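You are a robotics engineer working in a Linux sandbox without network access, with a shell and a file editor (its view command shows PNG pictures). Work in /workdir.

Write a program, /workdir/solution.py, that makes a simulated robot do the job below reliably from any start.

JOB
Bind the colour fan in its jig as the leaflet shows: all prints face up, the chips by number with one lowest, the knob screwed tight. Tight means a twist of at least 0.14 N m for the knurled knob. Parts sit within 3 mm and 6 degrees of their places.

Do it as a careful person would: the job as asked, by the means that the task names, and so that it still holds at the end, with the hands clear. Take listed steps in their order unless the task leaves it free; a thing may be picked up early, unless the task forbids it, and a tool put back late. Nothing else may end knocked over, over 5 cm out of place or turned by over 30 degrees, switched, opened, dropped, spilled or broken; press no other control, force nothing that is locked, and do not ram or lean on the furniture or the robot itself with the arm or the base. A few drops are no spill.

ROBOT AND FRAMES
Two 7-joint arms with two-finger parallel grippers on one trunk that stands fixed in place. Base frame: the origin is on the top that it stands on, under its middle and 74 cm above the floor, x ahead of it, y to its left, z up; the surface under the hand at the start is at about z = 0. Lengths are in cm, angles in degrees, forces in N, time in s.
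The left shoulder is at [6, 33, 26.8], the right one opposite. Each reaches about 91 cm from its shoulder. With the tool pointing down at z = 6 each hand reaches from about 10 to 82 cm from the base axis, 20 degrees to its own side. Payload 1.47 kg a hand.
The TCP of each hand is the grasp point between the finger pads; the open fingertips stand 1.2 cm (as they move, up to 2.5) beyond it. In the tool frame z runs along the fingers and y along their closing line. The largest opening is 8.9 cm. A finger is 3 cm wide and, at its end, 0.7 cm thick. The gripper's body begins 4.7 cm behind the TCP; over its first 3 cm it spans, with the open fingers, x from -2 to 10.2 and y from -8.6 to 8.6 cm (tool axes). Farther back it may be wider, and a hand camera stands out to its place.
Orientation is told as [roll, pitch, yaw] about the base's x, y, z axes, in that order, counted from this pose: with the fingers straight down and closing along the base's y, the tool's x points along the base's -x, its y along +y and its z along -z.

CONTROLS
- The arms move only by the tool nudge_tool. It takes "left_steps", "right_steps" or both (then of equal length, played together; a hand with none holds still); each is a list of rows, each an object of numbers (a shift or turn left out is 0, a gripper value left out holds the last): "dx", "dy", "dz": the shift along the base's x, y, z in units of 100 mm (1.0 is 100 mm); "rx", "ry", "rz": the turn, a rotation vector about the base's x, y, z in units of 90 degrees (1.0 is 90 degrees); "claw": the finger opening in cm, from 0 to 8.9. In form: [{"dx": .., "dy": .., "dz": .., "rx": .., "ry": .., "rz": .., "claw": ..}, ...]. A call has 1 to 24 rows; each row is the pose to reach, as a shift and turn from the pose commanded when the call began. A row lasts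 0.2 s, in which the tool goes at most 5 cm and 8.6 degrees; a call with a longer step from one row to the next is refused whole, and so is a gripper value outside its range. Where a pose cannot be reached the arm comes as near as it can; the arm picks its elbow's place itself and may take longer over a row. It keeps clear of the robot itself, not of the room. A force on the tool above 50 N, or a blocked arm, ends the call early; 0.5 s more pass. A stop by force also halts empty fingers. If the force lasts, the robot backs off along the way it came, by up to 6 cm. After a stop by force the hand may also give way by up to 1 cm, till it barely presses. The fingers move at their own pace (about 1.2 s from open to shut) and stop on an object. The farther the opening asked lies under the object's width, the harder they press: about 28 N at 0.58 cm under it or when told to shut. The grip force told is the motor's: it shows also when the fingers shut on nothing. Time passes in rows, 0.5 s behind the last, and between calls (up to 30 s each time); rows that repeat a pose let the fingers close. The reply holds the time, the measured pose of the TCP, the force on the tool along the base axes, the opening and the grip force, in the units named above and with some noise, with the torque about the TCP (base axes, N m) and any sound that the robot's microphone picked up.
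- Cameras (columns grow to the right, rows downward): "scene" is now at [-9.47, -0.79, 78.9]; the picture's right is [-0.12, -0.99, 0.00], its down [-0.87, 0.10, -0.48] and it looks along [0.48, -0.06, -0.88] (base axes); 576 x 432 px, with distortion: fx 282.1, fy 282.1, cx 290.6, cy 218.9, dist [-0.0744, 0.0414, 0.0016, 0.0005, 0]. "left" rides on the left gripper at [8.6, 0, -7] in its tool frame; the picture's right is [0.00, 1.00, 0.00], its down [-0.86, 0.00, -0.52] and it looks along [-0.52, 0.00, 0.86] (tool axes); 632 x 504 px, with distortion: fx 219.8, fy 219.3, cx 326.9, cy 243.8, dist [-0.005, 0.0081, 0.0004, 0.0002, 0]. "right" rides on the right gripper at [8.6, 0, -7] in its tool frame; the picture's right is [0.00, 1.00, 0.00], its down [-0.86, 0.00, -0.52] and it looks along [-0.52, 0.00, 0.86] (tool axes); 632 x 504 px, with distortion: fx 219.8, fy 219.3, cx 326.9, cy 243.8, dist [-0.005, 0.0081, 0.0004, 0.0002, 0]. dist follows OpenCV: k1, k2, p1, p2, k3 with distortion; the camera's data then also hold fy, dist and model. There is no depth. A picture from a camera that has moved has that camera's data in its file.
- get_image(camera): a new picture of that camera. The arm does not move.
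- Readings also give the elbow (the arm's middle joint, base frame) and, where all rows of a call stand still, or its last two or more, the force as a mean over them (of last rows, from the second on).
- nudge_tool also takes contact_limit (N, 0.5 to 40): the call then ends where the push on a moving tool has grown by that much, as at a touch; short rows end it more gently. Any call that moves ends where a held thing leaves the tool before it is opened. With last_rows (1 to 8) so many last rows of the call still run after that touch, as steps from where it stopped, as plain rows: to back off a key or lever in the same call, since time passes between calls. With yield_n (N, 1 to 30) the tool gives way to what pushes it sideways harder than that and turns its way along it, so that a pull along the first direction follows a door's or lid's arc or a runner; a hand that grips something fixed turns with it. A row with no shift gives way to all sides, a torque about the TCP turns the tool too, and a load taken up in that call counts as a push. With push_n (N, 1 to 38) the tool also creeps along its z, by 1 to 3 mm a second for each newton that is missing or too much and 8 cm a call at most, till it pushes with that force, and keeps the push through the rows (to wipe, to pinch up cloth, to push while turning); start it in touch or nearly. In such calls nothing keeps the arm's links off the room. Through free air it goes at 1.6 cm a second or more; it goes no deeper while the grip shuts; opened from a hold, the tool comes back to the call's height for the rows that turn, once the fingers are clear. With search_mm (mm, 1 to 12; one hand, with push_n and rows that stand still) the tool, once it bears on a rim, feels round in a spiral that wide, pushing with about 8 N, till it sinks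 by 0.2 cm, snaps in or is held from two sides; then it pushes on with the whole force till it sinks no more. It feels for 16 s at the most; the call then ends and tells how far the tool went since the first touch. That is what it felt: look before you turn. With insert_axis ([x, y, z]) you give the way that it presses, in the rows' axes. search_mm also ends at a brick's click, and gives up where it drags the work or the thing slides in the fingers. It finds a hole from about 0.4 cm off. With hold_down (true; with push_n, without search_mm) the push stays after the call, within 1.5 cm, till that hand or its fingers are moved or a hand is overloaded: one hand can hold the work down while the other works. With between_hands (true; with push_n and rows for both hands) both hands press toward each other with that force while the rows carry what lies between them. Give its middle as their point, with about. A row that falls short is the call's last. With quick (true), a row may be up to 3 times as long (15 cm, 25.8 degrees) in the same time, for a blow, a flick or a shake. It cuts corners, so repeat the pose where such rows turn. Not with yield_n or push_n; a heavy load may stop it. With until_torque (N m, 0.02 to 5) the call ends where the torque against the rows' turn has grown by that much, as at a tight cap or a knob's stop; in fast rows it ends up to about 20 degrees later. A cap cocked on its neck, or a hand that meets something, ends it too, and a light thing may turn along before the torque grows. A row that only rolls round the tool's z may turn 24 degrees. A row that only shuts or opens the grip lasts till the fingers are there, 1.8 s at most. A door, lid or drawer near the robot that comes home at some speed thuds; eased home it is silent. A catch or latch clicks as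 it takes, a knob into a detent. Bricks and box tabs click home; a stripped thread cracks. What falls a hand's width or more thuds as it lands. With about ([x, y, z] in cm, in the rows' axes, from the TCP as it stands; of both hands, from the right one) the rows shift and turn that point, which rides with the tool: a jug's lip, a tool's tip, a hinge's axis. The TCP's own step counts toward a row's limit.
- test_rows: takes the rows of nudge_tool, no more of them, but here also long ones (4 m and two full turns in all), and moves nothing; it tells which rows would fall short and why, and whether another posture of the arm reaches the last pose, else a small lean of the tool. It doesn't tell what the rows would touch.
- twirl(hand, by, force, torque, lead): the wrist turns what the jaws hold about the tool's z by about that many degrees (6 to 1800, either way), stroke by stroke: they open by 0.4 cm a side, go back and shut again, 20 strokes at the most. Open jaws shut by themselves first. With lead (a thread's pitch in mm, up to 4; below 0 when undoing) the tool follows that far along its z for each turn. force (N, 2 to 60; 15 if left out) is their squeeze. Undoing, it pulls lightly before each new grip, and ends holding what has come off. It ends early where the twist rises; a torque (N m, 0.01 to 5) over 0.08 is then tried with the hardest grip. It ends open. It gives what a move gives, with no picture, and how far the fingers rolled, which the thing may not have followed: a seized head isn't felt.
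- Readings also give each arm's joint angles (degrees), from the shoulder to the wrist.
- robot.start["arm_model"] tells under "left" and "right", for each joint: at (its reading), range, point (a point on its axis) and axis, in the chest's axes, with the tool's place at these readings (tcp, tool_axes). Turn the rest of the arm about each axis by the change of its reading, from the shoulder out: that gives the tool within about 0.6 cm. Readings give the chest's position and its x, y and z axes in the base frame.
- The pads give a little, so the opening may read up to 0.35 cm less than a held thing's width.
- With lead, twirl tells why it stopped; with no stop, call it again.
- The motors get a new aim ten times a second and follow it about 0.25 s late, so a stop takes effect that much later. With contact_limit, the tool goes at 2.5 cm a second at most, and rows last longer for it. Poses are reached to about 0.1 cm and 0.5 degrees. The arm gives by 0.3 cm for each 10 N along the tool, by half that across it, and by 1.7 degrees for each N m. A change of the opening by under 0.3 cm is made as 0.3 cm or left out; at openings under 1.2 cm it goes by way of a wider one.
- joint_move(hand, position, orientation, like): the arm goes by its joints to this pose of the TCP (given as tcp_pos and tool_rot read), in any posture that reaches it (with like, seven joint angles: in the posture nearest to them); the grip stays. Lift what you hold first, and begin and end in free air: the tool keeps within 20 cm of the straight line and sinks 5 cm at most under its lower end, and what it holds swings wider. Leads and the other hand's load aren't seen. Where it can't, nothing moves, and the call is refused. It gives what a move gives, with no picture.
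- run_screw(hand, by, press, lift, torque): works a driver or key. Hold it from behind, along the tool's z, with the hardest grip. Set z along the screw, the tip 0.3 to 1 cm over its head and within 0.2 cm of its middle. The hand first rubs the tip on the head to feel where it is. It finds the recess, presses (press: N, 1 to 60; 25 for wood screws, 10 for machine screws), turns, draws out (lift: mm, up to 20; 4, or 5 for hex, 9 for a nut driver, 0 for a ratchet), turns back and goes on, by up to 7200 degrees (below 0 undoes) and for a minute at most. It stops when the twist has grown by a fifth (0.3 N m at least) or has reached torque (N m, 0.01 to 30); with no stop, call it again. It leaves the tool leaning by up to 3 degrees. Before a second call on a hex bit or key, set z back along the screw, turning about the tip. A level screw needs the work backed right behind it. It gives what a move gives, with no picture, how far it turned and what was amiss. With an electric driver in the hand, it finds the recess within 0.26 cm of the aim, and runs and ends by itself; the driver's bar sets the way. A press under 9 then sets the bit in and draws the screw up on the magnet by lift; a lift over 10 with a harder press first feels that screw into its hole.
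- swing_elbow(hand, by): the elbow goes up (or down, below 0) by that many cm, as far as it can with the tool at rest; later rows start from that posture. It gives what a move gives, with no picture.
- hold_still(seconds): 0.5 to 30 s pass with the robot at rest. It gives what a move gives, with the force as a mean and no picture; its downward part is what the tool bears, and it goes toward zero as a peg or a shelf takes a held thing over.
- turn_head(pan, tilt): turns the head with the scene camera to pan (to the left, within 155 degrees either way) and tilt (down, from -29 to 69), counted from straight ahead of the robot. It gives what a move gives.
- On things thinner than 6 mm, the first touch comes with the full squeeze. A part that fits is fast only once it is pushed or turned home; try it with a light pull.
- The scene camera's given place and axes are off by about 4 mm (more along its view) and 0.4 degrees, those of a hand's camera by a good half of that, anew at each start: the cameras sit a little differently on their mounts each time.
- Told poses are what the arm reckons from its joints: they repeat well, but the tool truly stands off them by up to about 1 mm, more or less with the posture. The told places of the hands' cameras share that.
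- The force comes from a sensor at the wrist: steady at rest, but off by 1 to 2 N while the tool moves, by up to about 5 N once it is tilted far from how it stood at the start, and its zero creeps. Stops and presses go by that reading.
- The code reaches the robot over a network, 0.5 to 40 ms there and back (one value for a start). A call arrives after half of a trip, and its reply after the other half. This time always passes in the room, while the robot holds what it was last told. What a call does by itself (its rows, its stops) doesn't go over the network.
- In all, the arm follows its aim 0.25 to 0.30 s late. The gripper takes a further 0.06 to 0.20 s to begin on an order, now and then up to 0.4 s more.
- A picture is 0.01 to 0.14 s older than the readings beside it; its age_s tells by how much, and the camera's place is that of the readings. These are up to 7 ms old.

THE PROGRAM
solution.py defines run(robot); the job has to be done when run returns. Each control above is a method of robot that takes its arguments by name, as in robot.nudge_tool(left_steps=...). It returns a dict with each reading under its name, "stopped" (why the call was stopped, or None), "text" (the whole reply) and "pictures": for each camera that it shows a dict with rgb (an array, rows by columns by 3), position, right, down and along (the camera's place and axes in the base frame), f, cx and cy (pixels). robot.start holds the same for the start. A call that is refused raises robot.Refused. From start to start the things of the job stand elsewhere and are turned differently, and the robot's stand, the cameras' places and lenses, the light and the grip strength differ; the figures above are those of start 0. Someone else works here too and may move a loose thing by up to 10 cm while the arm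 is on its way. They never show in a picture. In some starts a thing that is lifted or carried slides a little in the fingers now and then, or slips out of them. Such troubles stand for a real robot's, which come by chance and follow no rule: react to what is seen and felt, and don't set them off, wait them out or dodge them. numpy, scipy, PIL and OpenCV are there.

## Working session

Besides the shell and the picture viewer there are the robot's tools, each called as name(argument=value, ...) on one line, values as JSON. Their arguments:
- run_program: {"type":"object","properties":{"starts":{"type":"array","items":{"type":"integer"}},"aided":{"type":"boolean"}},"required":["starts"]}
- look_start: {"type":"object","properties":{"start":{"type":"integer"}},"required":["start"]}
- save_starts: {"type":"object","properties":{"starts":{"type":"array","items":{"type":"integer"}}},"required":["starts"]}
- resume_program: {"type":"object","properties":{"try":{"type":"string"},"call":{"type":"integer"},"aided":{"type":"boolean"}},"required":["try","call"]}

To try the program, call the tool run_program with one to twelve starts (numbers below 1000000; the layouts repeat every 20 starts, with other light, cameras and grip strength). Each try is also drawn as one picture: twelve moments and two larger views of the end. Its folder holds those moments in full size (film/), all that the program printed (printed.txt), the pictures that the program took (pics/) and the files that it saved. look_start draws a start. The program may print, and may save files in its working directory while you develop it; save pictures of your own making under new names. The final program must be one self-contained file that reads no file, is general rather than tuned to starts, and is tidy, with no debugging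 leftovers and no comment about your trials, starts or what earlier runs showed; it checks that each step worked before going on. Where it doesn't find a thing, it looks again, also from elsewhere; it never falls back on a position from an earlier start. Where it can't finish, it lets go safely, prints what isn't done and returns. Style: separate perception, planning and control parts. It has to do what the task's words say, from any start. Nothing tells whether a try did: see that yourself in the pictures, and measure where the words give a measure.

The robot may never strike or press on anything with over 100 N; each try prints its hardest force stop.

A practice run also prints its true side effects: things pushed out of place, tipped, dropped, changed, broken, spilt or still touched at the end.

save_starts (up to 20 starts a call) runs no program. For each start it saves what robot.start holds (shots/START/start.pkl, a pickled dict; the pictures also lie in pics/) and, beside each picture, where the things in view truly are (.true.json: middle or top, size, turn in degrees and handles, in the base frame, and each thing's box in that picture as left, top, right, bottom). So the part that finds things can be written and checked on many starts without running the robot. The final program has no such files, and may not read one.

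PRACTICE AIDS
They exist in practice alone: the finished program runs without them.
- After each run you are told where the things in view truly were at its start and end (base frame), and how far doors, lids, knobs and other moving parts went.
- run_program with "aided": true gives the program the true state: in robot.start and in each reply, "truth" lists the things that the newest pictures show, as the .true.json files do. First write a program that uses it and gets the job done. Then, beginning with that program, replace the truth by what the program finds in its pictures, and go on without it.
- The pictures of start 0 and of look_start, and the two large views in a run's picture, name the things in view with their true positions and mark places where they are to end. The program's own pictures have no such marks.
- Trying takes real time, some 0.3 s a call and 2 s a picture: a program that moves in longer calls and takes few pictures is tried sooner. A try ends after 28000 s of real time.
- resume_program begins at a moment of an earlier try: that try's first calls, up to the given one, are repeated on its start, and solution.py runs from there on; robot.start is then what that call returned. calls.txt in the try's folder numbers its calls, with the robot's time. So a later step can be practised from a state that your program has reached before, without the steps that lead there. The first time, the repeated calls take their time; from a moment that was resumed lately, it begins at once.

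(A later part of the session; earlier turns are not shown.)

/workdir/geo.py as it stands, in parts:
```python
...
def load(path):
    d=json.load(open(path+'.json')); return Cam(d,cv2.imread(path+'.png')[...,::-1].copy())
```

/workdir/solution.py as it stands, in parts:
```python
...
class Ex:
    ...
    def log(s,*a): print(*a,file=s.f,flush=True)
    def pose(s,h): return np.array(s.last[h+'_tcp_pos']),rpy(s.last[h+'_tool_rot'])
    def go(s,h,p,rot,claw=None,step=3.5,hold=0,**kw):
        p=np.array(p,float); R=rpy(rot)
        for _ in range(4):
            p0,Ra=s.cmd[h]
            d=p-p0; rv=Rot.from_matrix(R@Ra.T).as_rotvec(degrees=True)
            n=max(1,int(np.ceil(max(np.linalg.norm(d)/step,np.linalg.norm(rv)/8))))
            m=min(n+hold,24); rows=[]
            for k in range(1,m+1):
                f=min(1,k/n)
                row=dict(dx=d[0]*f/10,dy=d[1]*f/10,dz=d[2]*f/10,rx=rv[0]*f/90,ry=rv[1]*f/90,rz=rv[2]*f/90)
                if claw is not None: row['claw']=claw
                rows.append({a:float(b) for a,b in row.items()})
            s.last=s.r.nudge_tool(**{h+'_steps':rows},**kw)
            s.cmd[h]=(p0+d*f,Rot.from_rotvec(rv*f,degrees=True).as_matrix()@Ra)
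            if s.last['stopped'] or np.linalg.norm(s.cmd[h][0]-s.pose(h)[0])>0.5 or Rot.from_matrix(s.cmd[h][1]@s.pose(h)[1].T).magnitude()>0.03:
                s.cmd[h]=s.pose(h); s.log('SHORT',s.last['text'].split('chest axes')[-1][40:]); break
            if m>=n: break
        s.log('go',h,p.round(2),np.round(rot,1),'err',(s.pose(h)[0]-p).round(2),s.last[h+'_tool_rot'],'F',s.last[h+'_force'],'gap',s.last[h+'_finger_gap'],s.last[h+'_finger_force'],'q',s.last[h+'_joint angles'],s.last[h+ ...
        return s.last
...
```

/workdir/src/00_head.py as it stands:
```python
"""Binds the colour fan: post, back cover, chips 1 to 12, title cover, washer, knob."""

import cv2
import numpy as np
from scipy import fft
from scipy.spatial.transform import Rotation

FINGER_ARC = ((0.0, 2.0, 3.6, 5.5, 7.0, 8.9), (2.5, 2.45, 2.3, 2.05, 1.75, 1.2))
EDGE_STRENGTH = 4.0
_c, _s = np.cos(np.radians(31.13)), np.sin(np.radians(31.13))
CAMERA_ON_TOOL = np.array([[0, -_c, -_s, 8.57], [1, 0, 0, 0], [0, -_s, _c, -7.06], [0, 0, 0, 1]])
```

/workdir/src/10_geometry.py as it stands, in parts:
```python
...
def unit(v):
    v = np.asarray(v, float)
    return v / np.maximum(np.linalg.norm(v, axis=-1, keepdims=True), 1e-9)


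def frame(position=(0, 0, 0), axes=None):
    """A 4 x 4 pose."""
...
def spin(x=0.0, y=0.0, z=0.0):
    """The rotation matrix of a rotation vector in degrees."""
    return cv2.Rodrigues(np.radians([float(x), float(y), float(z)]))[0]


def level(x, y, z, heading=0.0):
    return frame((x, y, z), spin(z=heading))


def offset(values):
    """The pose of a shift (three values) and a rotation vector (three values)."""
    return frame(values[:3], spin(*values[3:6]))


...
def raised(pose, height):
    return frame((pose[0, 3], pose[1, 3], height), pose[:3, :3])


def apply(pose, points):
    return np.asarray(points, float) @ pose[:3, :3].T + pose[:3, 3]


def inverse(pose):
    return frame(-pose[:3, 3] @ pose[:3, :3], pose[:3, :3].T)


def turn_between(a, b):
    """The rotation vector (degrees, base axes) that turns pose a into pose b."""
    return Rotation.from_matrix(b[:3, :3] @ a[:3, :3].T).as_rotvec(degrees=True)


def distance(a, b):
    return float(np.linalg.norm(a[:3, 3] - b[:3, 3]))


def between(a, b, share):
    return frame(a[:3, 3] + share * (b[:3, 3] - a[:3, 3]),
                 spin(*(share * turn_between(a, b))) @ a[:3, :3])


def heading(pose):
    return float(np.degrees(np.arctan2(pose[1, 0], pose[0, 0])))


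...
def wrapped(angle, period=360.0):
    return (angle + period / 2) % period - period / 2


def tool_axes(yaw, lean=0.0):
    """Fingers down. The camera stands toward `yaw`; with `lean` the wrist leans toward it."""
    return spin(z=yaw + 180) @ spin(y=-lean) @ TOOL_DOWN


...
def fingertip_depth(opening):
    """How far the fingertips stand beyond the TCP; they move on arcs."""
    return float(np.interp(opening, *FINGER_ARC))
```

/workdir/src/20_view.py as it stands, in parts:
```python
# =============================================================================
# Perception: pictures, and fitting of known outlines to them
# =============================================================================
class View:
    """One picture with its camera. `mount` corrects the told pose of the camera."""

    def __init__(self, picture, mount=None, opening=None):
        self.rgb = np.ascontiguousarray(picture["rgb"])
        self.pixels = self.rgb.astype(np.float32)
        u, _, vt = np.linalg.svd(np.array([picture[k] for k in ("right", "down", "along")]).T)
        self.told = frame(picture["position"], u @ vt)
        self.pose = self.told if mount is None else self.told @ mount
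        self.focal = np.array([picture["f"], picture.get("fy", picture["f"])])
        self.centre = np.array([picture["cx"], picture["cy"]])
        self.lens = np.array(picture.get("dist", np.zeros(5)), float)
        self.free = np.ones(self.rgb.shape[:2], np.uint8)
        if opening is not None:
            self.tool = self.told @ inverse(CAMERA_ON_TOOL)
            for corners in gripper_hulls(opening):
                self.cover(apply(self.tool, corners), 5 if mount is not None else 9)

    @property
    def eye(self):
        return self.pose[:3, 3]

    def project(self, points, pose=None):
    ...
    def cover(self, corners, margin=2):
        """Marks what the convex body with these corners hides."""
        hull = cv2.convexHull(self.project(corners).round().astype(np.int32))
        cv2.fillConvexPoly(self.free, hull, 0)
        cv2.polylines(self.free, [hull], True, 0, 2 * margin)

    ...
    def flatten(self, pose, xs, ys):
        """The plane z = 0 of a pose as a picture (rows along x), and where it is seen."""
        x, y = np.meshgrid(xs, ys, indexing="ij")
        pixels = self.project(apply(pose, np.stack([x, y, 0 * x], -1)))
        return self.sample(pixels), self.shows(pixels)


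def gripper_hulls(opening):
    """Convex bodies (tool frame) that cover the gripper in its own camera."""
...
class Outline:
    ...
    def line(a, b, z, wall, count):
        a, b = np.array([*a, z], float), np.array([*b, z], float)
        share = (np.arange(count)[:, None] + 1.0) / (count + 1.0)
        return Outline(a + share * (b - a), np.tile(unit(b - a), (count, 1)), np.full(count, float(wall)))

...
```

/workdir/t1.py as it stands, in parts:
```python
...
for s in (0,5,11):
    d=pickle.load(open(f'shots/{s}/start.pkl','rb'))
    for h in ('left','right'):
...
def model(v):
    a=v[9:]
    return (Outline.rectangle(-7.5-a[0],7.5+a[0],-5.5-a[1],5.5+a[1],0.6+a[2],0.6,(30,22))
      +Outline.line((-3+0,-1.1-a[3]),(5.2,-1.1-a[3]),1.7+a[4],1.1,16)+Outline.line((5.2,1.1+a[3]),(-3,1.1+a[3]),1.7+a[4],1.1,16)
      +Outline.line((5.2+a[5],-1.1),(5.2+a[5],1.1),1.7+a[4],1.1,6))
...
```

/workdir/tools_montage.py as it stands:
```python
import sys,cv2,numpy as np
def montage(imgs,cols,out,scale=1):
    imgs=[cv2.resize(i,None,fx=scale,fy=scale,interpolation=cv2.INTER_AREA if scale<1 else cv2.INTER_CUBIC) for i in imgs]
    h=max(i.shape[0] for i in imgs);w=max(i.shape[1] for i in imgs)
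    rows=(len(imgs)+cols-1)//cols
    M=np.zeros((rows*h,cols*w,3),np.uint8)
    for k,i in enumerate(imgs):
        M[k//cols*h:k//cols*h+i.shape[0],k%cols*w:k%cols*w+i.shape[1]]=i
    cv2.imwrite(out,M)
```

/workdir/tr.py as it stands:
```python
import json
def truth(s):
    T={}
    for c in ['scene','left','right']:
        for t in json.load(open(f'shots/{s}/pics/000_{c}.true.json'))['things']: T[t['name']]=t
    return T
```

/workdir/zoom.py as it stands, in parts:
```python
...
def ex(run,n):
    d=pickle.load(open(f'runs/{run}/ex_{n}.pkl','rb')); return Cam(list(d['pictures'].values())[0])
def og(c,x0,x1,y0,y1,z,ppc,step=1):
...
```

```bash
cd /workdir && python3 - <<'E'
import re
s=open('src/20_view.py').read()
s=s.replace('''    def __init__(self, picture, mount=None, opening=None):''','''    def __init__(self, picture, mount=None):''')
s=s.replace('''        if opening is not None:
            self.tool = self.told @ inverse(CAMERA_ON_TOOL)
            for corners in gripper_hulls(opening):
                self.cover(apply(self.tool, corners), 5 if mount is not None else 9)
''','''        self.tool = None

    def ride_on(self, tool, opening, margin=5):
        """Marks what the gripper that carries the camera hides."""
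        self.tool = tool
        for corners in gripper_hulls(opening):
            self.cover(apply(tool, corners), margin)
        return self
''')
open('src/20_view.py','w').write(s)
s=open('src/00_head.py').read()
s=s[:s.index('_c, _s')]+'\n\n'
open('src/00_head.py','w').write(s)
E
cat > src/50_arm.py <<'E'
# =============================================================================
# Planning: the arm's postures and paths
# =============================================================================

class Arm:
    """The kinematics of one arm."""

    def __init__(self, model, chest):
        self.rest = np.array(model["at"], float)
        self.limits = np.array(model["range"], float)
        self.points = apply(chest, model["point"])
        self.axes = unit(np.array(model["axis"]) @ chest[:3, :3].T)
        u, _, vt = np.linalg.svd(np.array(model["tool_axes"]).T)
        self.tool = chest @ frame(model["tcp"], u @ vt)
        self.shoulder = self.points[0]

    def chain(self, angles):
        """The tool's pose, and a point and the direction of each joint's axis."""
        moved, points, axes = np.eye(4), [], []
        for point, axis, change in zip(self.points, self.axes, angles - self.rest):
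            points.append(apply(moved, point))
            axes.append(moved[:3, :3] @ axis)
            turn = spin(*(axis * change))
            moved = moved @ frame(point - turn @ point, turn)
        return moved @ self.tool, np.array(points), np.array(axes)

    def approach(self, angles, pose, rounds, free=slice(None)):
        """The least change of the free joints that brings the tool to a pose, and the miss."""
        angles = np.array(angles, float)
        for _ in range(rounds):
            tool, points, axes = self.chain(angles)
            miss = np.r_[pose[:3, 3] - tool[:3, 3], 20 * np.radians(turn_between(tool, pose))]
            slopes = np.r_[np.cross(axes, tool[:3, 3] - points).T, 20 * axes.T][:, free]
            step = np.degrees(slopes.T @ np.linalg.solve(slopes @ slopes.T + 0.05 * np.eye(6), miss))
            angles[free] += step * min(1.0, 25 / max(np.abs(step).max(), 1e-6))
        return angles, distance(self.chain(angles)[0], pose)

    def posture(self, pose, swivel=0.0):
        """Joint angles for a pose with the elbow up, or None."""
        away = pose[:3, 3] - self.shoulder
        bearing = np.degrees(np.arctan2(away[1], away[0]))
        seed = [-bearing, -10, swivel, 130, 0, 55, wrapped(heading(pose) - bearing)]
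        angles, miss = self.approach(seed, pose, 9, [0, 1, 3, 4, 5, 6])
        angles[6] = wrapped(angles[6])
        return angles if miss < 0.2 else None

    def follow(self, angles, poses):
        """The postures that the arm takes along a path of poses, or None."""
        postures = []
        for pose in poses:
            angles, miss = self.approach(angles, pose, 2)
            if miss > 0.5:
                return None
            postures.append(angles)
        return postures

    def slack(self, angles):
        """The degrees left to the nearest joint limit."""
        return float(min((angles - self.limits[:, 0]).min(), (self.limits[:, 1] - angles).min()))

    def left_extent(self, angles):
        """How far to the left the arm's housings reach."""
        _, points, axes = self.chain(angles)
        caps = [points[k, 1] + max(0, 14.3 * axes[k, 1]) + 4.4 * np.sqrt(1 - axes[k, 1] ** 2) for k in (1, 3)]
        return max(*caps, points[6, 1] + 6)


def path_through(start, waypoints, stride, swing):
    """Poses along straight legs, at most `stride` cm and `swing` degrees apart."""
    poses = []
    for goal in waypoints:
        count = max(distance(start, goal) / stride, np.linalg.norm(turn_between(start, goal)) / swing)
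        count = max(int(np.ceil(count - 1e-6)), 1)
        poses += [between(start, goal, (k + 1) / count) for k in range(count)]
        start = goal
    return poses


E
cat > src/70_hand.py <<'E'
# =============================================================================
# Control: one hand
# =============================================================================

class Hand:
    """An arm with its gripper and camera. `readings` is shared and always the newest."""

    def __init__(self, robot, side, readings):
        self.robot, self.side, self.readings = robot, side, readings
        chest = frame(readings["chest position"], np.array(readings["chest axes"]).T)
        self.arm = Arm(readings["arm_model"][side], chest)
        self.camera = inverse(self.pose) @ View(readings["pictures"][side]).told
        self.mount = np.eye(4)

    def read(self, name):
        return np.array(self.readings[f"{self.side}_{name}"], float)

    @property
    def pose(self):
        turn = Rotation.from_euler("xyz", self.read("tool_rot"), degrees=True).as_matrix()
        return frame(self.read("tcp_pos"), turn @ TOOL_DOWN)

    @property
    def opening(self):
        return float(self.read("finger_gap"))

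    @property
    def angles(self):
        return self.read("joint angles")

    def call(self, control, **arguments):
        reply = getattr(self.robot, control)(**arguments)
        self.readings.update(reply)
        return reply

    def look(self):
        view = View(self.robot.get_image(camera=self.side)["pictures"][self.side], self.mount)
        return view.ride_on(view.told @ inverse(self.camera), self.opening)

    def move(self, *waypoints, opening=None, stride=3.5, rest=1, **options):
        """Goes straight through the waypoints; returns why it was stopped, or None."""
        poses = path_through(self.pose, waypoints or [self.pose], stride, 8.0)
        poses += poses[-1:] * rest
        for first in range(0, len(poses), 24):
            start = self.pose
            rows = [dict(zip(("dx", "dy", "dz", "rx", "ry", "rz"),
                             [*(pose[:3, 3] - start[:3, 3]) / 10, *turn_between(start, pose) / 90]))
                    for pose in poses[first:first + 24]]
            rows = [{key: float(value) for key, value in row.items()} for row in rows]
            if opening is not None:
                rows[0]["claw"] = float(opening)
            stopped = self.call("nudge_tool", **{f"{self.side}_steps": rows}, **options)["stopped"]
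            if stopped:
                return stopped
        return None

    def set_opening(self, opening):
        self.call("nudge_tool", **{f"{self.side}_steps": [{"claw": float(opening)}, {}]})

    def swing_to(self, pose, angles):
        """Goes by the joints to a pose, in the posture given."""
        turn = Rotation.from_matrix(pose[:3, :3] @ TOOL_DOWN).as_euler("xyz", degrees=True)
        return self.call("joint_move", hand=self.side, position=pose[:3, 3].tolist(),
                         orientation=turn.tolist(), like=[float(a) for a in angles])["stopped"]


E
cat > devlog.py <<'E'
# ---- development only ----
import pickle as _pk, time as _tm
_LOG=open('log.txt','w')
def log(*a):
    print(*[np.round(x,2).tolist() if isinstance(x,(np.ndarray,float)) else x for x in a],file=_LOG,flush=True)
def P(pose):
    return '(%.2f %.2f %.2f | %s)'%(*pose[:3,3],' '.join('%.1f'%a for a in Rotation.from_matrix(pose[:3,:3]).as_euler('xyz',degrees=True)))
_N=[0,0]
_call0=Hand.call
def _call(self,control,**a):
    _N[0]+=1
    try: r=_call0(self,control,**a)
    except self.robot.Refused as e:
        log('  #%d'%_N[0],self.side,control,'REFUSED',str(e)[:300]); raise
    s=self.side
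    extra=[l for l in r['text'].split('\n') if not l.startswith(('left_','right_','clock','chest','head pan'))]
    log('  #%d'%_N[0],s[0],control[:5],{k:v for k,v in a.items() if not k.endswith('steps') and k not in('like','hand','position','orientation')} or '','t',r['clock'],r[s+'_tcp_pos'],r[s+'_tool_rot'],'F',r[s+'_force'],'T',r[s+'_wrist_torque'],'gap',r[s+'_finger_gap'],r[s+'_finger_force'],'q',np.round(r[s+'_joint angles']).astype(int).tolist(),'STOP' if r['stopped'] else '',r['stopped'] or '',' '.join(extra)[:400])
    return r
Hand.call=_call
_look0=Hand.look
def _look(self,name=''):
    _N[0]+=1; _N[1]+=1
    v=_look0(self)
    d={k:x for k,x in v.__dict__.items() if k not in('pixels','rgb','free')}; d['png']=cv2.imencode('.png',v.rgb)[1]; d['opening']=self.opening; d['side']=self.side
    _pk.dump(d,open('v%03d.pkl'%_N[1],'wb')); log('  #%d'%_N[0],'look',self.side,'v%03d'%_N[1],name)
    return v
Hand.look=_look
E
cat > build.sh <<'E'
#!/bin/bash
# build.sh [extra files]: concatenates src and extras into solution.py
cd /workdir; cat src/*.py "$@" > solution.py; python3 -m py_compile solution.py
E
chmod +x build.sh
cat > dev.py <<'E'
import glob,pickle,json,sys,time,os
exec(''.join(open(f).read() for f in sorted(glob.glob('/workdir/src/*.py'))))
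from tools_montage import montage
from tr import truth
np.set_printoptions(precision=2,suppress=True,linewidth=160)
def _tool(d,h): return frame(d[h+'_tcp_pos'],Rotation.from_euler('xyz',d[h+'_tool_rot'],degrees=True).as_matrix()@TOOL_DOWN)
_c, _s = np.cos(np.radians(31.13)), np.sin(np.radians(31.13))
CAM0 = np.array([[0, -_c, -_s, 8.57], [1, 0, 0, 0], [0, -_s, _c, -7.06], [0, 0, 0, 1]])
def exv(run,n,mount=None,gap=8.89):
    d=pickle.load(open(f'runs/{run}/ex_{n}.pkl','rb')); h,p=list(d['pictures'].items())[0]
    v=View(p,mount)
    if 'last' in d: return v.ride_on(_tool(d['last'],h),d['last'][h+'_finger_gap'],7)
    return v.ride_on(v.told@inverse(CAM0),gap,8)
def stv(s,h):
    d=pickle.load(open(f'shots/{s}/start.pkl','rb')); v=View(d['pictures'][h])
    return v if h=='scene' else v.ride_on(_tool(d,h),8.89,8)
def rv(run,n,mount=None):
    run=glob.glob(f'runs/{run}*')[0]
    d=pickle.load(open(f'{run}/v{n:03d}.pkl','rb')); v=View.__new__(View); v.__dict__.update(d)
    v.rgb=cv2.imdecode(d['png'],1); v.pixels=v.rgb.astype(np.float32); v.free=np.ones(v.rgb.shape[:2],np.uint8)
    if mount is not None: v.pose=v.told@mount
    return v.ride_on(v.tool,d['opening'])
def P(pose):
    return '(%.2f %.2f %.2f | %s)'%(*pose[:3,3],' '.join('%.1f'%a for a in Rotation.from_matrix(pose[:3,:3]).as_euler('xyz',degrees=True)))
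def draw(view,pix=(),sc=1,crop=None,mask=False,at=None):
    im=view.rgb[...,::-1].copy()
    if mask: im[view.free==0,2]=200
    o=np.zeros(2)
    if crop is not None:
        crop=np.array(crop)
        c=(np.vstack(pix).mean(0) if at is None else np.array(at)).round().astype(int); o=np.maximum(c-crop,0); im=im[o[1]:o[1]+2*crop[1],o[0]:o[0]+2*crop[0]]
        if im.size==0: im=np.zeros((2*crop[1],2*crop[0],3),np.uint8)
    im=cv2.resize(im,None,fx=sc,fy=sc,interpolation=cv2.INTER_CUBIC)
    for k,Q in enumerate(pix):
        for p in Q:
            q=((p-o+0.5)*sc-0.5).round().astype(int)
            if 0<=q[0]<im.shape[1] and 0<=q[1]<im.shape[0]: cv2.circle(im,tuple(map(int,q)),1 if sc>1.5 else 0,[(0,255,0),(255,0,255),(0,255,255),(255,255,0)][k%4],-1)
    return im
def label(im,t): cv2.putText(im,str(t),(3,14),0,0.5,(0,0,0),3); cv2.putText(im,str(t),(3,14),0,0.5,(0,255,255),1); return im
def grid(view,pose,x0,x1,y0,y1,ppc,step=0.5,gamma=1):
    xs=np.arange(x1,x0,-1/ppc);ys=np.arange(y1,y0,-1/ppc)
    im=view.flatten(pose,xs,ys)[0][...,::-1]; im=(255*(im/255)**gamma).astype(np.uint8).copy()
    for x in np.arange(np.ceil(x0/step)*step,x1,step):
        r=int(round((x1-x)*ppc)); cv2.line(im,(0,r),(10,r),(0,255,0),1); cv2.putText(im,f'{x:g}',(12,r+4),0,0.35,(0,255,0),1)
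    for y in np.arange(np.ceil(y0/step)*step,y1,step):
        r=int(round((y1-y)*ppc)); cv2.line(im,(r,0),(r,10),(0,255,0),1); cv2.putText(im,f'{y:g}',(r-10,22),0,0.35,(0,255,0),1)
    return im
E
python3 - <<'E'
from dev import *
d=pickle.load(open('shots/0/start.pkl','rb'))
class R: pass
for side in ('left','right'):
    h=Hand(R,side,d); print(P(h.camera), P(h.arm.chain(h.angles)[0]),P(h.pose))
    for p,yaw,lean in (((32,26,18),0,0),((30,-6,5),0,0),((19,30,5),0,0),((19,30,5),0,25),((44,45,5),10,0),((25,-30,5),90,0),((45,-30,5),-90,0)):
        t=time.time(); q=h.arm.posture(frame(p,tool_axes(yaw,lean))); 
        print(side,p,yaw,lean,q if q is None else (q.round(),round(h.arm.slack(q)),round(h.arm.left_extent(q))),round(time.time()-t,3))
print(tool_axes(0,25)); print(truth(0)['binding post'],truth(0)['nylon washer'],truth(0)['back cover'])
E
```

```text
(8.43 -0.04 -7.05 | -31.1 -0.1 90.0) (38.64 6.72 29.35 | -179.9 0.0 -179.9) (38.63 6.71 29.34 | -179.9 0.0 -180.0)
left (32, 26, 18) 0 0 (array([ 15., -39.,   0., 158.,   0.,  60.,  15.]), 23, 52) 0.009
left (30, -6, 5) 0 0 (array([ 58.,  15.,   0., 131.,   0.,  34.,  58.]), 50, 44) 0.008
left (19, 30, 5) 0 0 (array([ 13., -90.,   0., 197.,   0.,  73.,  13.]), -16, 55) 0.008
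left (19, 30, 5) 0 25 (array([  8., -26.,   0., 174.,   4.,  57.,   5.]), 7, 49) 0.008
left (44, 45, 5) 10 0 (array([-18.,   6.,   0., 144.,   0.,  30.,  -8.]), 37, 51) 0.008
left (25, -30, 5) 90 0 (array([ 73.,  49.,   0.,  75.,   0.,  56., 163.]), 12, 41) 0.008
left (45, -30, 5) -90 0 None 0.01
(8.57 -0.01 -7.05 | -31.1 -0.1 90.0) (38.17 -26.20 30.69 | -180.0 0.1 -179.9) (38.17 -26.24 30.69 | 180.0 0.1 180.0)
right (32, 26, 18) 0 0 None 0.008
right (30, -6, 5) 0 0 (array([ 48.,   0.,   0., 151.,  -0.,  28.,  48.]), 30, 0) 0.008
right (19, 30, 5) 0 0 None 0.008
right (19, 30, 5) 0 25 None 0.007
right (44, 45, 5) 10 0 None 0.007
right (25, -30, 5) 90 0 (array([  9., -41.,   0., 184.,  -0.,  37., -81.]), -3, -18) 0.008
right (45, -30, 5) -90 0 (array([  4.,   5.,   0., 145.,  -0.,  30.,  94.]), 36, -18) 0.008
[[ 0.91 -0.   -0.42]
 [-0.   -1.    0.  ]
 [-0.42  0.   -0.91]]
{'name': 'binding post', 'centre': [40.9, -38.5, 3.9], 'size': [1.6, 1.6, 5.5], 'yaw': -88.0, 'tilt': 0, 'foot_top_z': [1.2, 6.7], 'box': [244, 184, 261, 201]} {'name': 'nylon washer', 'centre': [40.2, -32.1, 2.1], 'size': [2.2, 2.2, 0.4], 'yaw': -88.0, 'tilt': 0, 'foot_top_z': [1.9, 2.3], 'box': [286, 179, 299, 193]} {'name': 'back cover', 'centre': [40.2, 28.4, 2.2], 'size': [3.6, 11.0, 0.3], 'yaw': -87.0, 'tilt': 0, 'foot_top_z': [2.0, 2.3], 'box': [634, 180, 663, 218]}
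```

```bash
cd /workdir && python3 -c "
from dev import *
m,j=pickle.load(open('m0.pkl','rb')); print(m[:3,3].round(3).tolist(),Rotation.from_matrix(m[:3,:3]).as_rotvec(degrees=True).round(3).tolist(),P(j))"
cat > expA.py <<'E'
def run(robot):
    rd=dict(robot.start); L,R=Hand(robot,'left',rd),Hand(robot,'right',rd)
    for h,y in ((L,26),(R,-26)):
        p=frame((32,y,18),tool_axes(0)); q=h.arm.posture(p); log('want',q); h.swing_to(p,q)
    h=R
    p=frame((17,-8,7),tool_axes(0)); h.swing_to(p,h.arm.posture(p))
    for o in (0,0.8,2.2,3.6,5.0,7.0,8.9):
        h.set_opening(o)
        h.move(raised(p,fingertip_depth(o)+0.7))
        h.move(raised(p,fingertip_depth(o)-0.7),stride=0.1,contact_limit=2)
        h.call('hold_still',seconds=0.6)
        log('opening',h.opening,'z',h.pose[2,3],'F',h.read('force'))
        h.move(raised(p,4))
    # post
    h.move(raised(p,13),opening=3.0)
    post=np.array([40.9,-38.5]); g=frame((*post,13),tool_axes(2))
    h.swing_to(g,h.arm.posture(g)); h.look('over post')
    h.move(raised(g,6.2)); h.look('at post')
    h.move(raised(g,6.2))
    h.set_opening(0.0); h.look('gripped')
    h.move(raised(g,11)); h.look('lifted')
    J=level(30.94,-6.04,0,-0.25)
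    t=frame(apply(J,(-4.25,0,11)),tool_axes(-0.25))
    h.move(t); h.look('over pocket')
    h.move(raised(t,7.6)); h.look('near pocket')
    h.move(raised(t,7.6))
    h.move(raised(t,6.0),stride=0.1,contact_limit=3); h.look('in pocket')
    h.call('hold_still',seconds=0.6)
    h.set_opening(2.5); h.look('released')
    h.move(raised(t,13)); h.look('after')
E
./build.sh devlog.py expA.py
```

```text
[-0.156, 0.119, -0.297] [-0.187, 0.006, 0.099] (30.94 -6.04 0.00 | 0.0 0.0 -0.2)
```

run_program(starts=[0])

```text
start 0: the program crashed; ended at 8 s after 2 calls; force stops 0; side effects: none; picture: runs/008_start0/film.png
truly, at the start (base frame, cm): binding post middle [40.9, -38.5, 3.9], turned -88.0 degrees; back cover middle [40.2, 28.4, 2.2], turned -87.0 degrees; red chip middle [28.7, -25.8, 2.1], turned -88.0 degrees; orange chip middle [26.7, 14.5, 2.1], turned -87.0 degrees; yellow chip middle [42.9, -25.2, 2.1], turned -88.0 degrees; green chip middle [41.3, 8.7, 2.1], turned -87.0 degrees; teal chip middle [26.0, 27.7, 2.1], turned -87.0 degrees; blue chip middle [29.2, -39.0, 2.1], turned -88.0 degrees; purple chip middle [40.5, 21.8, 2.1], turned -87.0 degrees; pink chip middle [28.4, -19.2, 2.1], turned -88.0 degrees; brown chip middle [27.1, 7.9, 2.1], turned -87.0 degrees; grey chip middle [42.6, -18.6, 2.1], turned -88.0 degrees; silver chip middle [26.4, 21.1, 2.1], turned -87.0 degrees; white chip middle [40.9, 15.3, 2.1], turned -87.0 degrees; title cover middle [29.0, -32.4, 2.2], turned -88.0 degrees; nylon washer middle [40.2, -32.1, 2.1], turned -88.0 degrees
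truly, at the end (base frame, cm): binding post middle [40.9, -38.5, 3.9], turned -88.0 degrees; back cover middle [40.2, 28.4, 2.2], turned -87.0 degrees; red chip middle [28.7, -25.8, 2.1], turned -88.0 degrees; orange chip middle [26.7, 14.5, 2.1], turned -87.0 degrees; yellow chip middle [42.9, -25.2, 2.1], turned -88.0 degrees; green chip middle [41.3, 8.7, 2.1], turned -87.0 degrees; teal chip middle [26.0, 27.7, 2.1], turned -87.0 degrees; blue chip middle [29.2, -39.0, 2.1], turned -88.0 degrees; purple chip middle [40.5, 21.8, 2.1], turned -87.0 degrees; pink chip middle [28.4, -19.2, 2.1], turned -88.0 degrees; brown chip middle [27.1, 7.9, 2.1], turned -87.0 degrees; grey chip middle [42.6, -18.6, 2.1], turned -88.0 degrees; silver chip middle [26.4, 21.1, 2.1], turned -87.0 degrees; white chip middle [40.9, 15.3, 2.1], turned -87.0 degrees; title cover middle [29.0, -32.4, 2.2], turned -88.0 degrees; nylon washer middle [40.2, -32.1, 2.1], turned -88.0 degrees
Traceback (most recent call last):
  File "solution.py", line 507, in run
    p=frame((17,-8,7),tool_axes(0)); h.swing_to(p,h.arm.posture(p))
                                     ~~~~~~~~~~^^^^^^^^^^^^^^^^^^^^
  File "solution.py", line 472, in swing_to
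    orientation=turn.tolist(), like=[float(a) for a in angles])["stopped"]
                                                       ^^^^^^
TypeError: 'NoneType' object is not iterable
```

```bash
cd /workdir && cat runs/008_start0/log.txt; python3 - <<'E'
from dev import *
d=pickle.load(open('shots/0/start.pkl','rb'))
h=Hand(None,'right',d)
pose=frame((17,-8,7),tool_axes(0))
for n in (3,6,9,12,20): print(h.arm.approach([-66,-10,0,130,0,55,-66],pose,n,[0,1,3,4,5,6]))
print(d['arm_model']['right'])
E
```

```text
want [15.08, -38.78, 0.0, 158.49, 0.01, 60.28, 15.05]
  #1 l joint  t 3.9 [31.98, 25.99, 18.01] [-0.1, -0.1, 179.9] F [-0.1, 0.2, -0.1] T [-0.02, 0.0, 0.0] gap 8.89 0.1 q [15, -39, 1, 158, 0, 60, 15]   
want [15.06, -38.86, 0.0, 158.55, -0.0, 60.32, 15.08]
  #2 r joint  t 7.6 [32.04, -26.03, 17.98] [-0.1, 0.1, 179.8] F [-0.2, 0.0, 0.1] T [-0.01, -0.03, 0.01] gap 8.89 0.0 q [15, -39, 0, 159, 0, 60, 15]   
(array([-36.49, -80.26,   0.  , 187.24,  -1.69,  70.93, -35.84]), 34.867748654262876)
(array([  31.43, -117.39,    0.  ,  195.21,   -1.65,  102.9 ,   31.28]), 20.12086459660578)
(array([ 59.93, -42.39,   0.  , 182.71,  -0.55,  40.36,  60.74]), 8.547893923137705)
(array([ 66.28, -21.  ,   0.  , 167.66,  -0.  ,  33.33,  66.31]), 0.0008191544470523717)
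(array([ 66.28, -21.  ,   0.  , 167.66,  -0.  ,  33.33,  66.31]), 2.774758085844075e-14)
{'at': [72.77, -45.2, -42.51, 129.7, -28.78, 87.22, -138.55], 'range': [[-175.0, 175.0], [-116.0, 118.0], [-175.0, 175.0], [-3.0, 181.0], [-175.0, 175.0], [-95.0, 178.0], [-175.0, 175.0]], 'point': [[6.0, -33.0, 0.0], [6.0, -33.0, 0.0], [-0.16, -52.86, 20.65], [4.04, -51.31, 23.39], [32.4, -31.25, 28.55], [32.4, -31.25, 28.55], [38.12, -26.23, 18.86]], 'axis': [[0.0, 0.0, 1.0], [-0.9551, 0.2962, 0.0], [-0.2102, -0.6778, 0.7046], [-0.563, 0.6731, 0.4795], [0.7492, 0.6607, -0.0477], [-0.6615, 0.75, -0.0016], [0.0017, -0.0006, -1.0]], 'slides': [False, False, False, False, False, False, False], 'tcp': [38.14, -26.24, 3.88], 'tool_axes': [[-1.0, 0.0006, -0.0017], [0.0007, 1.0, -0.0006], [0.0017, -0.0006, -1.0]]}
```

```bash
cd /workdir && python3 - <<'E'
s=open('src/50_arm.py').read()
s=s.replace("seed = [-bearing, -10, swivel, 130, 0, 55, wrapped(heading(pose) - bearing)]","""sense = self.axes[0, 2]
        seed = [sense * bearing, -10, swivel, 130, 0, 55, sense * wrapped(bearing - heading(pose))]""")
open('src/50_arm.py','w').write(s)
E
./build.sh devlog.py expA.py
```

```text
(no output)
```

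run_program(starts=[0])

```text
start 0: the program ran to its end; ended at 78 s after 60 calls; force stops 0; side effects: none; picture: runs/009_start0/film.png
truly, at the start (base frame, cm): binding post middle [40.9, -38.5, 3.9], turned -88.0 degrees; back cover middle [40.2, 28.4, 2.2], turned -87.0 degrees; red chip middle [28.7, -25.8, 2.1], turned -88.0 degrees; orange chip middle [26.7, 14.5, 2.1], turned -87.0 degrees; yellow chip middle [42.9, -25.2, 2.1], turned -88.0 degrees; green chip middle [41.3, 8.7, 2.1], turned -87.0 degrees; teal chip middle [26.0, 27.7, 2.1], turned -87.0 degrees; blue chip middle [29.2, -39.0, 2.1], turned -88.0 degrees; purple chip middle [40.5, 21.8, 2.1], turned -87.0 degrees; pink chip middle [28.4, -19.2, 2.1], turned -88.0 degrees; brown chip middle [27.1, 7.9, 2.1], turned -87.0 degrees; grey chip middle [42.6, -18.6, 2.1], turned -88.0 degrees; silver chip middle [26.4, 21.1, 2.1], turned -87.0 degrees; white chip middle [40.9, 15.3, 2.1], turned -87.0 degrees; title cover middle [29.0, -32.4, 2.2], turned -88.0 degrees; nylon washer middle [40.2, -32.1, 2.1], turned -88.0 degrees
truly, at the end (base frame, cm): binding post middle [26.7, -6.0, 4.2], turned -90.0 degrees; back cover middle [40.2, 28.4, 2.2], turned -87.0 degrees; red chip middle [28.7, -25.8, 2.1], turned -88.0 degrees; orange chip middle [26.7, 14.5, 2.1], turned -87.0 degrees; yellow chip middle [42.9, -25.2, 2.1], turned -88.0 degrees; green chip middle [41.3, 8.7, 2.1], turned -87.0 degrees; teal chip middle [26.0, 27.7, 2.1], turned -87.0 degrees; blue chip middle [29.2, -39.0, 2.1], turned -88.0 degrees; purple chip middle [40.5, 21.8, 2.1], turned -87.0 degrees; pink chip middle [28.4, -19.2, 2.1], turned -88.0 degrees; brown chip middle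 [27.1, 7.9, 2.1], turned -87.0 degrees; grey chip middle [42.6, -18.6, 2.1], turned -88.0 degrees; silver chip middle [26.4, 21.1, 2.1], turned -87.0 degrees; white chip middle [40.9, 15.3, 2.1], turned -87.0 degrees; title cover middle [29.0, -32.4, 2.2], turned -88.0 degrees; nylon washer middle [40.2, -32.1, 2.1], turned -88.0 degrees
```

```bash
cd /workdir && cat runs/009_start0/log.txt | cut -c1-330
```

```text
want [15.08, -38.78, 0.0, 158.49, 0.01, 60.28, 15.05]
  #1 l joint  t 3.9 [31.95, 26.03, 18.0] [0.0, -0.1, 179.9] F [0.0, 0.1, -0.2] T [-0.03, 0.0, 0.0] gap 8.89 0.1 q [14, -39, 0, 158, 0, 60, 15]   
want [15.06, -38.86, 0.0, 158.55, -0.0, 60.32, 15.08]
  #2 r joint  t 7.7 [32.02, -25.99, 17.98] [-0.1, 0.1, -179.9] F [-0.1, -0.1, 0.1] T [0.01, -0.02, 0.01] gap 8.89 0.1 q [15, -39, 0, 159, 0, 60, 15]   
  #3 r joint  t 9.5 [16.96, -8.02, 7.02] [0.1, 0.2, -179.9] F [0.2, -0.2, 0.0] T [0.02, 0.03, 0.01] gap 8.89 0.0 q [66, -21, 0, 168, 0, 33, 66]   
  #4 r nudge  t 11.7 [16.96, -8.03, 7.01] [0.0, 0.1, -179.9] F [0.2, -0.1, 0.0] T [0.01, 0.03, 0.0] gap 0.0 22.5 q [66, -21, 0, 168, 0, 33, 66]   right joints allow a turn about the tool's z of: [150.0, -290.0]
  #5 r nudge  t 12.8 [17.02, -8.04, 3.17] [0.0, 0.1, -179.9] F [0.0, -0.1, 0.1] T [0.01, 0.0, 0.01] gap 0.0 22.8 q [66, -11, 1, 169, 0, 22, 66]   right joints allow a turn about the tool's z of: [120.0, -290.0]
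  #6 r nudge {'contact_limit': 2} t 15.3 [17.05, -7.96, 2.46] [0.0, 0.1, -179.9] F [0.2, -0.2, 0.5] T [0.04, 0.02, 0.01] gap 0.0 23.3 q [66, -9, 1, 169, 0, 20, 66] STOP stopped in row 10 (right hand): the force on the tool changed by as much as was asked; the commanded pose now lies on the row's line, as far along as the tool go
  #7 r hold_ {'seconds': 0.6} t 16.4 [17.05, -7.96, 2.46] [0.0, 0.1, -179.9] F [0.1, -0.2, 0.4] T [0.03, 0.01, 0.0] gap 0.0 22.5 q [66, -9, 1, 169, 0, 20, 66]   
opening 0.0 z 2.46 F [0.1, -0.2, 0.4]
  #8 r nudge  t 17.4 [16.94, -7.97, 4.0] [-0.1, -0.4, 179.6] F [0.0, -0.3, -0.1] T [0.05, -0.01, 0.01] gap 0.0 23.1 q [66, -13, 1, 168, 1, 25, 66]   right joints allow a turn about the tool's z of: [140.0, -290.0]
  #9 r nudge  t 18.8 [16.95, -7.97, 4.0] [-0.1, -0.4, 179.6] F [-0.1, -0.2, 0.0] T [0.04, -0.02, 0.0] gap 0.82 0.1 q [66, -13, 1, 168, 1, 25, 66]   right joints allow a turn about the tool's z of: [140.0, -290.0]
  #10 r nudge  t 19.8 [16.97, -7.98, 3.17] [0.0, 0.1, -179.9] F [0.2, 0.1, 0.1] T [-0.02, 0.03, -0.01] gap 0.82 0.1 q [65, -11, 1, 169, 0, 22, 66]   right joints allow a turn about the tool's z of: [140.0, -290.0]
  #11 r nudge {'contact_limit': 2} t 22.1 [17.03, -8.06, 2.51] [0.0, 0.1, -179.9] F [0.0, -0.2, 0.3] T [0.01, -0.02, 0.01] gap 0.82 0.1 q [65, -9, 1, 169, 0, 20, 66] STOP stopped in row 9 (right hand): the force on the tool changed by as much as was asked; the commanded pose now lies on the row's line, as far along as the tool g
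  #12 r hold_ {'seconds': 0.6} t 23.2 [17.04, -8.05, 2.52] [0.0, 0.1, -179.9] F [-0.1, -0.1, 0.1] T [0.0, -0.03, 0.01] gap 0.82 0.0 q [65, -9, 1, 169, 0, 20, 66]   
opening 0.82 z 2.52 F [-0.1, -0.1, 0.1]
  #13 r nudge  t 24.2 [16.98, -8.02, 4.01] [-0.1, 0.1, -179.9] F [0.0, -0.2, -0.1] T [0.02, 0.0, 0.0] gap 0.82 0.1 q [65, -14, 2, 169, 1, 25, 66]   right joints allow a turn about the tool's z of: [140.0, -290.0]
  #14 r nudge  t 25.6 [16.98, -8.01, 4.01] [-0.1, 0.1, -179.9] F [0.0, -0.2, -0.1] T [0.02, 0.0, 0.0] gap 2.18 0.1 q [65, -14, 2, 169, 1, 25, 66]   right joints allow a turn about the tool's z of: [140.0, -290.0]
  #15 r nudge  t 26.5 [17.06, -7.99, 3.14] [0.1, 0.0, -180.0] F [-0.1, 0.1, 0.0] T [-0.02, -0.02, 0.0] gap 2.18 0.1 q [65, -11, 2, 168, 1, 22, 66]   right joints allow a turn about the tool's z of: [120.0, -290.0]
  #16 r nudge {'contact_limit': 2} t 28.8 [17.01, -7.95, 2.53] [0.1, 0.0, -179.9] F [-0.1, -0.3, 0.6] T [0.01, 0.0, 0.0] gap 2.18 0.1 q [65, -9, 2, 169, 1, 21, 66] STOP stopped in row 9 (right hand): the force on the tool changed by as much as was asked; the commanded pose now lies on the row's line, as far along as the tool got
  #17 r hold_ {'seconds': 0.6} t 29.9 [17.01, -7.95, 2.53] [0.1, 0.0, -179.9] F [-0.2, -0.2, 0.2] T [0.0, -0.01, 0.01] gap 2.18 0.0 q [65, -9, 2, 169, 1, 21, 66]   
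opening 2.18 z 2.53 F [-0.2, -0.2, 0.2]
  #18 r nudge  t 30.9 [17.01, -8.0, 3.98] [0.1, 0.1, -179.9] F [-0.1, -0.1, -0.1] T [0.01, -0.02, 0.0] gap 2.18 0.0 q [65, -13, 2, 169, 1, 25, 66]   right joints allow a turn about the tool's z of: [140.0, -290.0]
  #19 r nudge  t 32.3 [17.01, -8.0, 3.97] [0.1, 0.1, 179.6] F [-0.1, -0.1, -0.1] T [0.0, -0.02, 0.0] gap 3.59 0.1 q [65, -13, 2, 169, 1, 25, 66]   right joints allow a turn about the tool's z of: [140.0, -290.0]
  #20 r nudge  t 33.3 [17.0, -8.08, 3.04] [0.1, 0.0, -179.9] F [-0.1, 0.0, 0.0] T [0.0, -0.03, 0.01] gap 3.59 0.0 q [65, -11, 2, 169, 1, 22, 66]   right joints allow a turn about the tool's z of: [120.0, -290.0]
  #21 r nudge {'contact_limit': 2} t 35.4 [17.03, -7.99, 2.48] [0.1, 0.0, -179.9] F [0.2, 0.0, 0.4] T [0.0, 0.0, 0.0] gap 3.59 0.1 q [64, -9, 2, 169, 1, 20, 66] STOP stopped in row 8 (right hand): the force on the tool changed by as much as was asked; the commanded pose now lies on the row's line, as far along as the tool got ri
  #22 r hold_ {'seconds': 0.6} t 36.5 [17.03, -7.99, 2.49] [0.1, 0.0, -179.9] F [0.2, -0.1, 0.3] T [0.01, 0.01, 0.0] gap 3.59 0.0 q [64, -9, 2, 169, 1, 20, 66]   
opening 3.59 z 2.49 F [0.2, -0.1, 0.3]
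  #23 r nudge  t 37.5 [16.9, -8.03, 4.01] [-0.3, -0.3, -179.9] F [0.1, -0.2, -0.2] T [0.02, 0.0, -0.01] gap 3.59 0.0 q [65, -14, 2, 169, 2, 25, 65]   right joints allow a turn about the tool's z of: [140.0, -290.0]
  #24 r nudge  t 38.9 [16.9, -8.04, 4.0] [-0.2, -0.3, -179.9] F [0.0, -0.1, -0.2] T [0.02, -0.01, -0.01] gap 4.99 0.0 q [65, -14, 2, 169, 2, 25, 65]   right joints allow a turn about the tool's z of: [140.0, -290.0]
  #25 r nudge  t 39.9 [17.04, -8.01, 2.81] [-0.2, 0.2, -179.9] F [0.1, -0.1, 0.1] T [0.02, 0.01, 0.0] gap 4.99 0.1 q [64, -10, 2, 169, 1, 21, 66]   right joints allow a turn about the tool's z of: [120.0, -290.0]
  #26 r nudge {'contact_limit': 2} t 41.9 [17.07, -7.95, 2.32] [-0.2, 0.2, -179.9] F [0.2, 0.0, 0.2] T [0.0, 0.01, 0.01] gap 4.99 0.0 q [64, -9, 2, 169, 1, 20, 66] STOP stopped in row 7 (right hand): the force on the tool changed by as much as was asked; the commanded pose now lies on the row's line, as far along as the tool got
  #27 r hold_ {'seconds': 0.6} t 43.0 [17.07, -7.95, 2.32] [-0.2, 0.2, -179.9] F [0.3, -0.1, 0.1] T [0.02, 0.01, 0.02] gap 4.99 0.1 q [64, -9, 2, 169, 1, 20, 66]   
opening 4.99 z 2.32 F [0.3, -0.1, 0.1]
  #28 r nudge  t 44.0 [16.96, -8.02, 4.01] [0.2, -0.4, -179.9] F [0.1, -0.1, -0.3] T [0.01, 0.01, 0.0] gap 4.99 0.0 q [64, -13, 2, 168, 2, 25, 65]   right joints allow a turn about the tool's z of: [140.0, -290.0]
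  #29 r nudge  t 45.4 [16.96, -8.02, 4.0] [0.2, -0.4, 179.6] F [0.1, 0.1, 0.0] T [-0.02, 0.01, 0.0] gap 6.98 0.0 q [64, -13, 2, 168, 2, 25, 65]   right joints allow a turn about the tool's z of: [140.0, -290.0]
  #30 r nudge  t 46.4 [16.97, -7.99, 2.42] [0.3, 0.1, -179.9] F [-0.1, 0.0, 0.0] T [-0.01, -0.04, 0.02] gap 6.98 0.0 q [64, -9, 3, 169, 1, 21, 66]   right joints allow a turn about the tool's z of: [120.0, -290.0]
  #31 r nudge {'contact_limit': 2} t 48.4 [17.02, -7.96, 1.92] [0.1, 0.1, -179.9] F [-0.1, 0.0, -0.1] T [0.0, -0.03, 0.01] gap 6.98 0.0 q [64, -7, 3, 169, 1, 19, 66] STOP stopped in row 8 (right hand): the force on the tool changed by as much as was asked; the commanded pose now lies on the row's line, as far along as the tool g
  #32 r hold_ {'seconds': 0.6} t 49.6 [17.02, -7.96, 1.91] [0.1, 0.1, -179.9] F [-0.2, -0.1, 0.0] T [0.02, -0.03, 0.01] gap 6.98 0.0 q [64, -7, 3, 169, 1, 19, 66]   
opening 6.98 z 1.91 F [-0.2, -0.1, 0.0]
  #33 r nudge  t 50.5 [17.05, -8.06, 4.01] [0.1, 0.1, -179.9] F [0.0, -0.1, -0.2] T [0.01, 0.01, 0.0] gap 6.98 0.2 q [64, -14, 3, 169, 1, 25, 65]   right joints allow a turn about the tool's z of: [140.0, -290.0]
  #34 r nudge  t 51.9 [17.05, -8.06, 4.01] [0.1, 0.1, -179.9] F [0.0, -0.1, -0.2] T [0.01, -0.01, 0.0] gap 8.89 0.1 q [64, -14, 3, 169, 1, 25, 65]   right joints allow a turn about the tool's z of: [140.0, -290.0]
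  #35 r nudge  t 52.9 [16.92, -7.99, 1.93] [-0.2, 0.1, -179.8] F [-0.1, -0.1, 0.0] T [0.01, -0.02, 0.0] gap 8.89 0.0 q [63, -8, 4, 169, 1, 18, 65]   right joints allow a turn about the tool's z of: [120.0, -290.0]
  #36 r nudge {'contact_limit': 2} t 55.1 [17.01, -7.98, 1.25] [0.0, 0.0, 180.0] F [0.2, 0.0, -0.4] T [0.0, 0.0, 0.01] gap 8.89 0.2 q [63, -6, 4, 169, 1, 17, 66] STOP stopped in row 8 (right hand): the force on the tool changed by as much as was asked; the commanded pose now lies on the row's line, as far along as the tool got r
  #37 r hold_ {'seconds': 0.6} t 56.2 [17.01, -7.97, 1.26] [-0.1, 0.0, 180.0] F [0.0, 0.0, -0.4] T [0.0, -0.01, 0.0] gap 8.89 0.1 q [63, -6, 4, 169, 1, 17, 66]   
opening 8.89 z 1.26 F [0.0, 0.0, -0.4]
  #38 r nudge  t 57.2 [16.97, -7.99, 4.0] [-0.1, 0.1, 180.0] F [0.1, -0.2, -0.3] T [0.02, 0.01, 0.0] gap 8.89 0.1 q [63, -14, 4, 169, 2, 25, 65]   right joints allow a turn about the tool's z of: [140.0, -290.0]
  #39 r nudge  t 58.6 [17.03, -8.05, 12.97] [0.2, 0.0, -180.0] F [0.0, -0.2, -0.4] T [0.02, -0.01, 0.0] gap 3.04 0.2 q [63, -32, 4, 163, 3, 49, 64]   right joints allow a turn about the tool's z of: [160.0, -290.0]
  #40 r joint  t 60.9 [40.91, -38.55, 12.99] [-0.1, 0.0, -178.1] F [0.0, -0.1, -0.1] T [-0.01, -0.02, 0.0] gap 3.04 0.1 q [-8, -14, -1, 149, 0, 45, -11]   
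  #41 look right v001 over post
  #42 r nudge  t 62.1 [40.87, -38.41, 6.19] [0.0, -0.1, -178.1] F [0.0, -0.1, -0.2] T [0.02, -0.02, 0.01] gap 3.04 0.1 q [-8, -3, -1, 153, 0, 31, -11]   right joints allow a turn about the tool's z of: [180.0, -160.0]
  #43 look right v002 at post
  #44 r nudge  t 63.2 [40.94, -38.53, 6.22] [0.0, 0.0, -178.1] F [0.0, 0.0, -0.3] T [0.0, -0.01, -0.01] gap 3.04 0.1 q [-8, -3, -1, 152, 0, 31, -11]   right joints allow a turn about the tool's z of: [180.0, -160.0]
  #45 r nudge  t 64.8 [40.94, -38.52, 6.2] [0.0, 0.0, -177.6] F [-0.1, -0.1, -0.2] T [0.01, -0.02, 0.0] gap 0.82 27.8 q [-8, -3, -1, 152, 0, 31, -11]   right joints allow a turn about the tool's z of: [180.0, -160.0]
  #46 look right v003 gripped
  #47 r nudge  t 66.0 [40.91, -38.48, 11.05] [0.0, -0.1, -178.1] F [-0.1, -0.1, -0.5] T [0.01, -0.01, 0.01] gap 0.82 28.1 q [-8, -11, -1, 150, 0, 41, -11]   right joints allow a turn about the tool's z of: [190.0, -170.0]
  #48 look right v004 lifted
  #49 r nudge  t 69.1 [26.59, -6.02, 10.96] [0.2, 0.3, 179.7] F [-0.1, -0.1, -0.5] T [0.0, -0.02, 0.0] gap 0.82 27.9 q [17, -17, 36, 153, 14, 42, 42]   right joints allow a turn about the tool's z of: [170.0, -230.0]
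  #50 look right v005 over pocket
  #51 r nudge  t 70.1 [26.7, -6.03, 7.6] [0.1, -0.1, 179.8] F [-0.2, -0.1, -0.6] T [0.02, -0.02, 0.01] gap 0.82 28.2 q [15, -10, 39, 154, 11, 34, 44]   right joints allow a turn about the tool's z of: [170.0, -220.0]
  #52 look right v006 near pocket
  #53 r nudge  t 71.2 [26.72, -6.03, 7.61] [0.1, -0.1, 179.7] F [-0.1, -0.2, -0.6] T [0.02, -0.01, 0.01] gap 0.82 28.0 q [15, -10, 39, 154, 11, 34, 44]   right joints allow a turn about the tool's z of: [170.0, -220.0]
  #54 r nudge {'contact_limit': 3} t 74.5 [26.71, -6.07, 6.5] [-0.4, -0.1, 179.8] F [0.0, 0.0, 0.2] T [0.01, -0.02, 0.02] gap 0.82 27.8 q [15, -8, 39, 155, 10, 31, 45] STOP stopped in row 14 (right hand): the force on the tool changed by as much as was asked; the commanded pose now lies on the row's line, as far along as the too
  #55 look right v007 in pocket
  #56 r hold_ {'seconds': 0.6} t 75.7 [26.72, -6.07, 6.5] [-0.4, -0.1, 179.7] F [-0.2, -0.2, -0.1] T [0.01, -0.03, 0.01] gap 0.82 27.8 q [15, -8, 39, 155, 10, 31, 45]   
  #57 r nudge  t 77.1 [26.72, -6.07, 6.5] [-0.4, -0.1, 179.7] F [-0.1, -0.1, 0.0] T [0.0, -0.02, 0.02] gap 2.5 0.0 q [15, -8, 39, 155, 10, 31, 45]   right joints allow a turn about the tool's z of: [170.0, -220.0]
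  #58 look right v008 released
  #59 r nudge  t 78.3 [26.67, -6.0, 12.99] [0.0, 0.1, 179.7] F [-0.3, -0.2, -0.3] T [0.01, -0.04, 0.01] gap 2.5 0.1 q [18, -20, 35, 151, 16, 46, 41]   right joints allow a turn about the tool's z of: [170.0, -230.0]
  #60 look right v009 after
```

```bash
cd /workdir && python3 - <<'E'
s=open('src/00_head.py').read()
s=s.replace("FINGER_ARC = ((0.0, 2.0, 3.6, 5.5, 7.0, 8.9), (2.5, 2.45, 2.3, 2.05, 1.75, 1.2))","FINGER_ARC = ((0.0, 2.0, 3.6, 5.0, 6.0, 7.0, 8.9), (2.48, 2.53, 2.47, 2.31, 2.13, 1.9, 1.26))")
open('src/00_head.py','w').write(s)
s=open('devlog.py').read()
s=s.replace("('left_','right_','clock','chest','head pan')","('left_','right_','clock','chest','head pan','left joints','right joints','stopped in')")
s=s.replace("r['stopped'] or '',' '.join","(r['stopped'] or '').replace('the force on the tool changed by as much as was asked','TOUCH').replace(\"; the commanded pose now lies on the row's line, as far along as the tool got\",'')[:200],' '.join")
s=s.replace("r[s+'_tcp_pos'],r[s+'_tool_rot'],'F',r[s+'_force'],'T',r[s+'_wrist_torque']","*r[s+'_tcp_pos'],'|',*r[s+'_tool_rot'],'F',*r[s+'_force'],'Tz',r[s+'_wrist_torque'][2]").replace("np.round(r[s+'_joint angles']).astype(int).tolist()","*np.round(r[s+'_joint angles']).astype(int).tolist()")
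open('devlog.py','w').write(s)
from dev import *
M=offset([-0.156, 0.119, -0.297,-0.187, 0.006, 0.099])
ims=[]
for n in (1,2,4,5,6,7,8,9):
    v=rv('009',n,M); c=v.project([apply(v.tool,(0,0,4.0 if n not in(1,9) else 8))])[0]
    ims.append(label(draw(v,(),3,(60,75),at=c),n))
montage(ims,4,'v/a.png')
E
```

```text
(no output)
```

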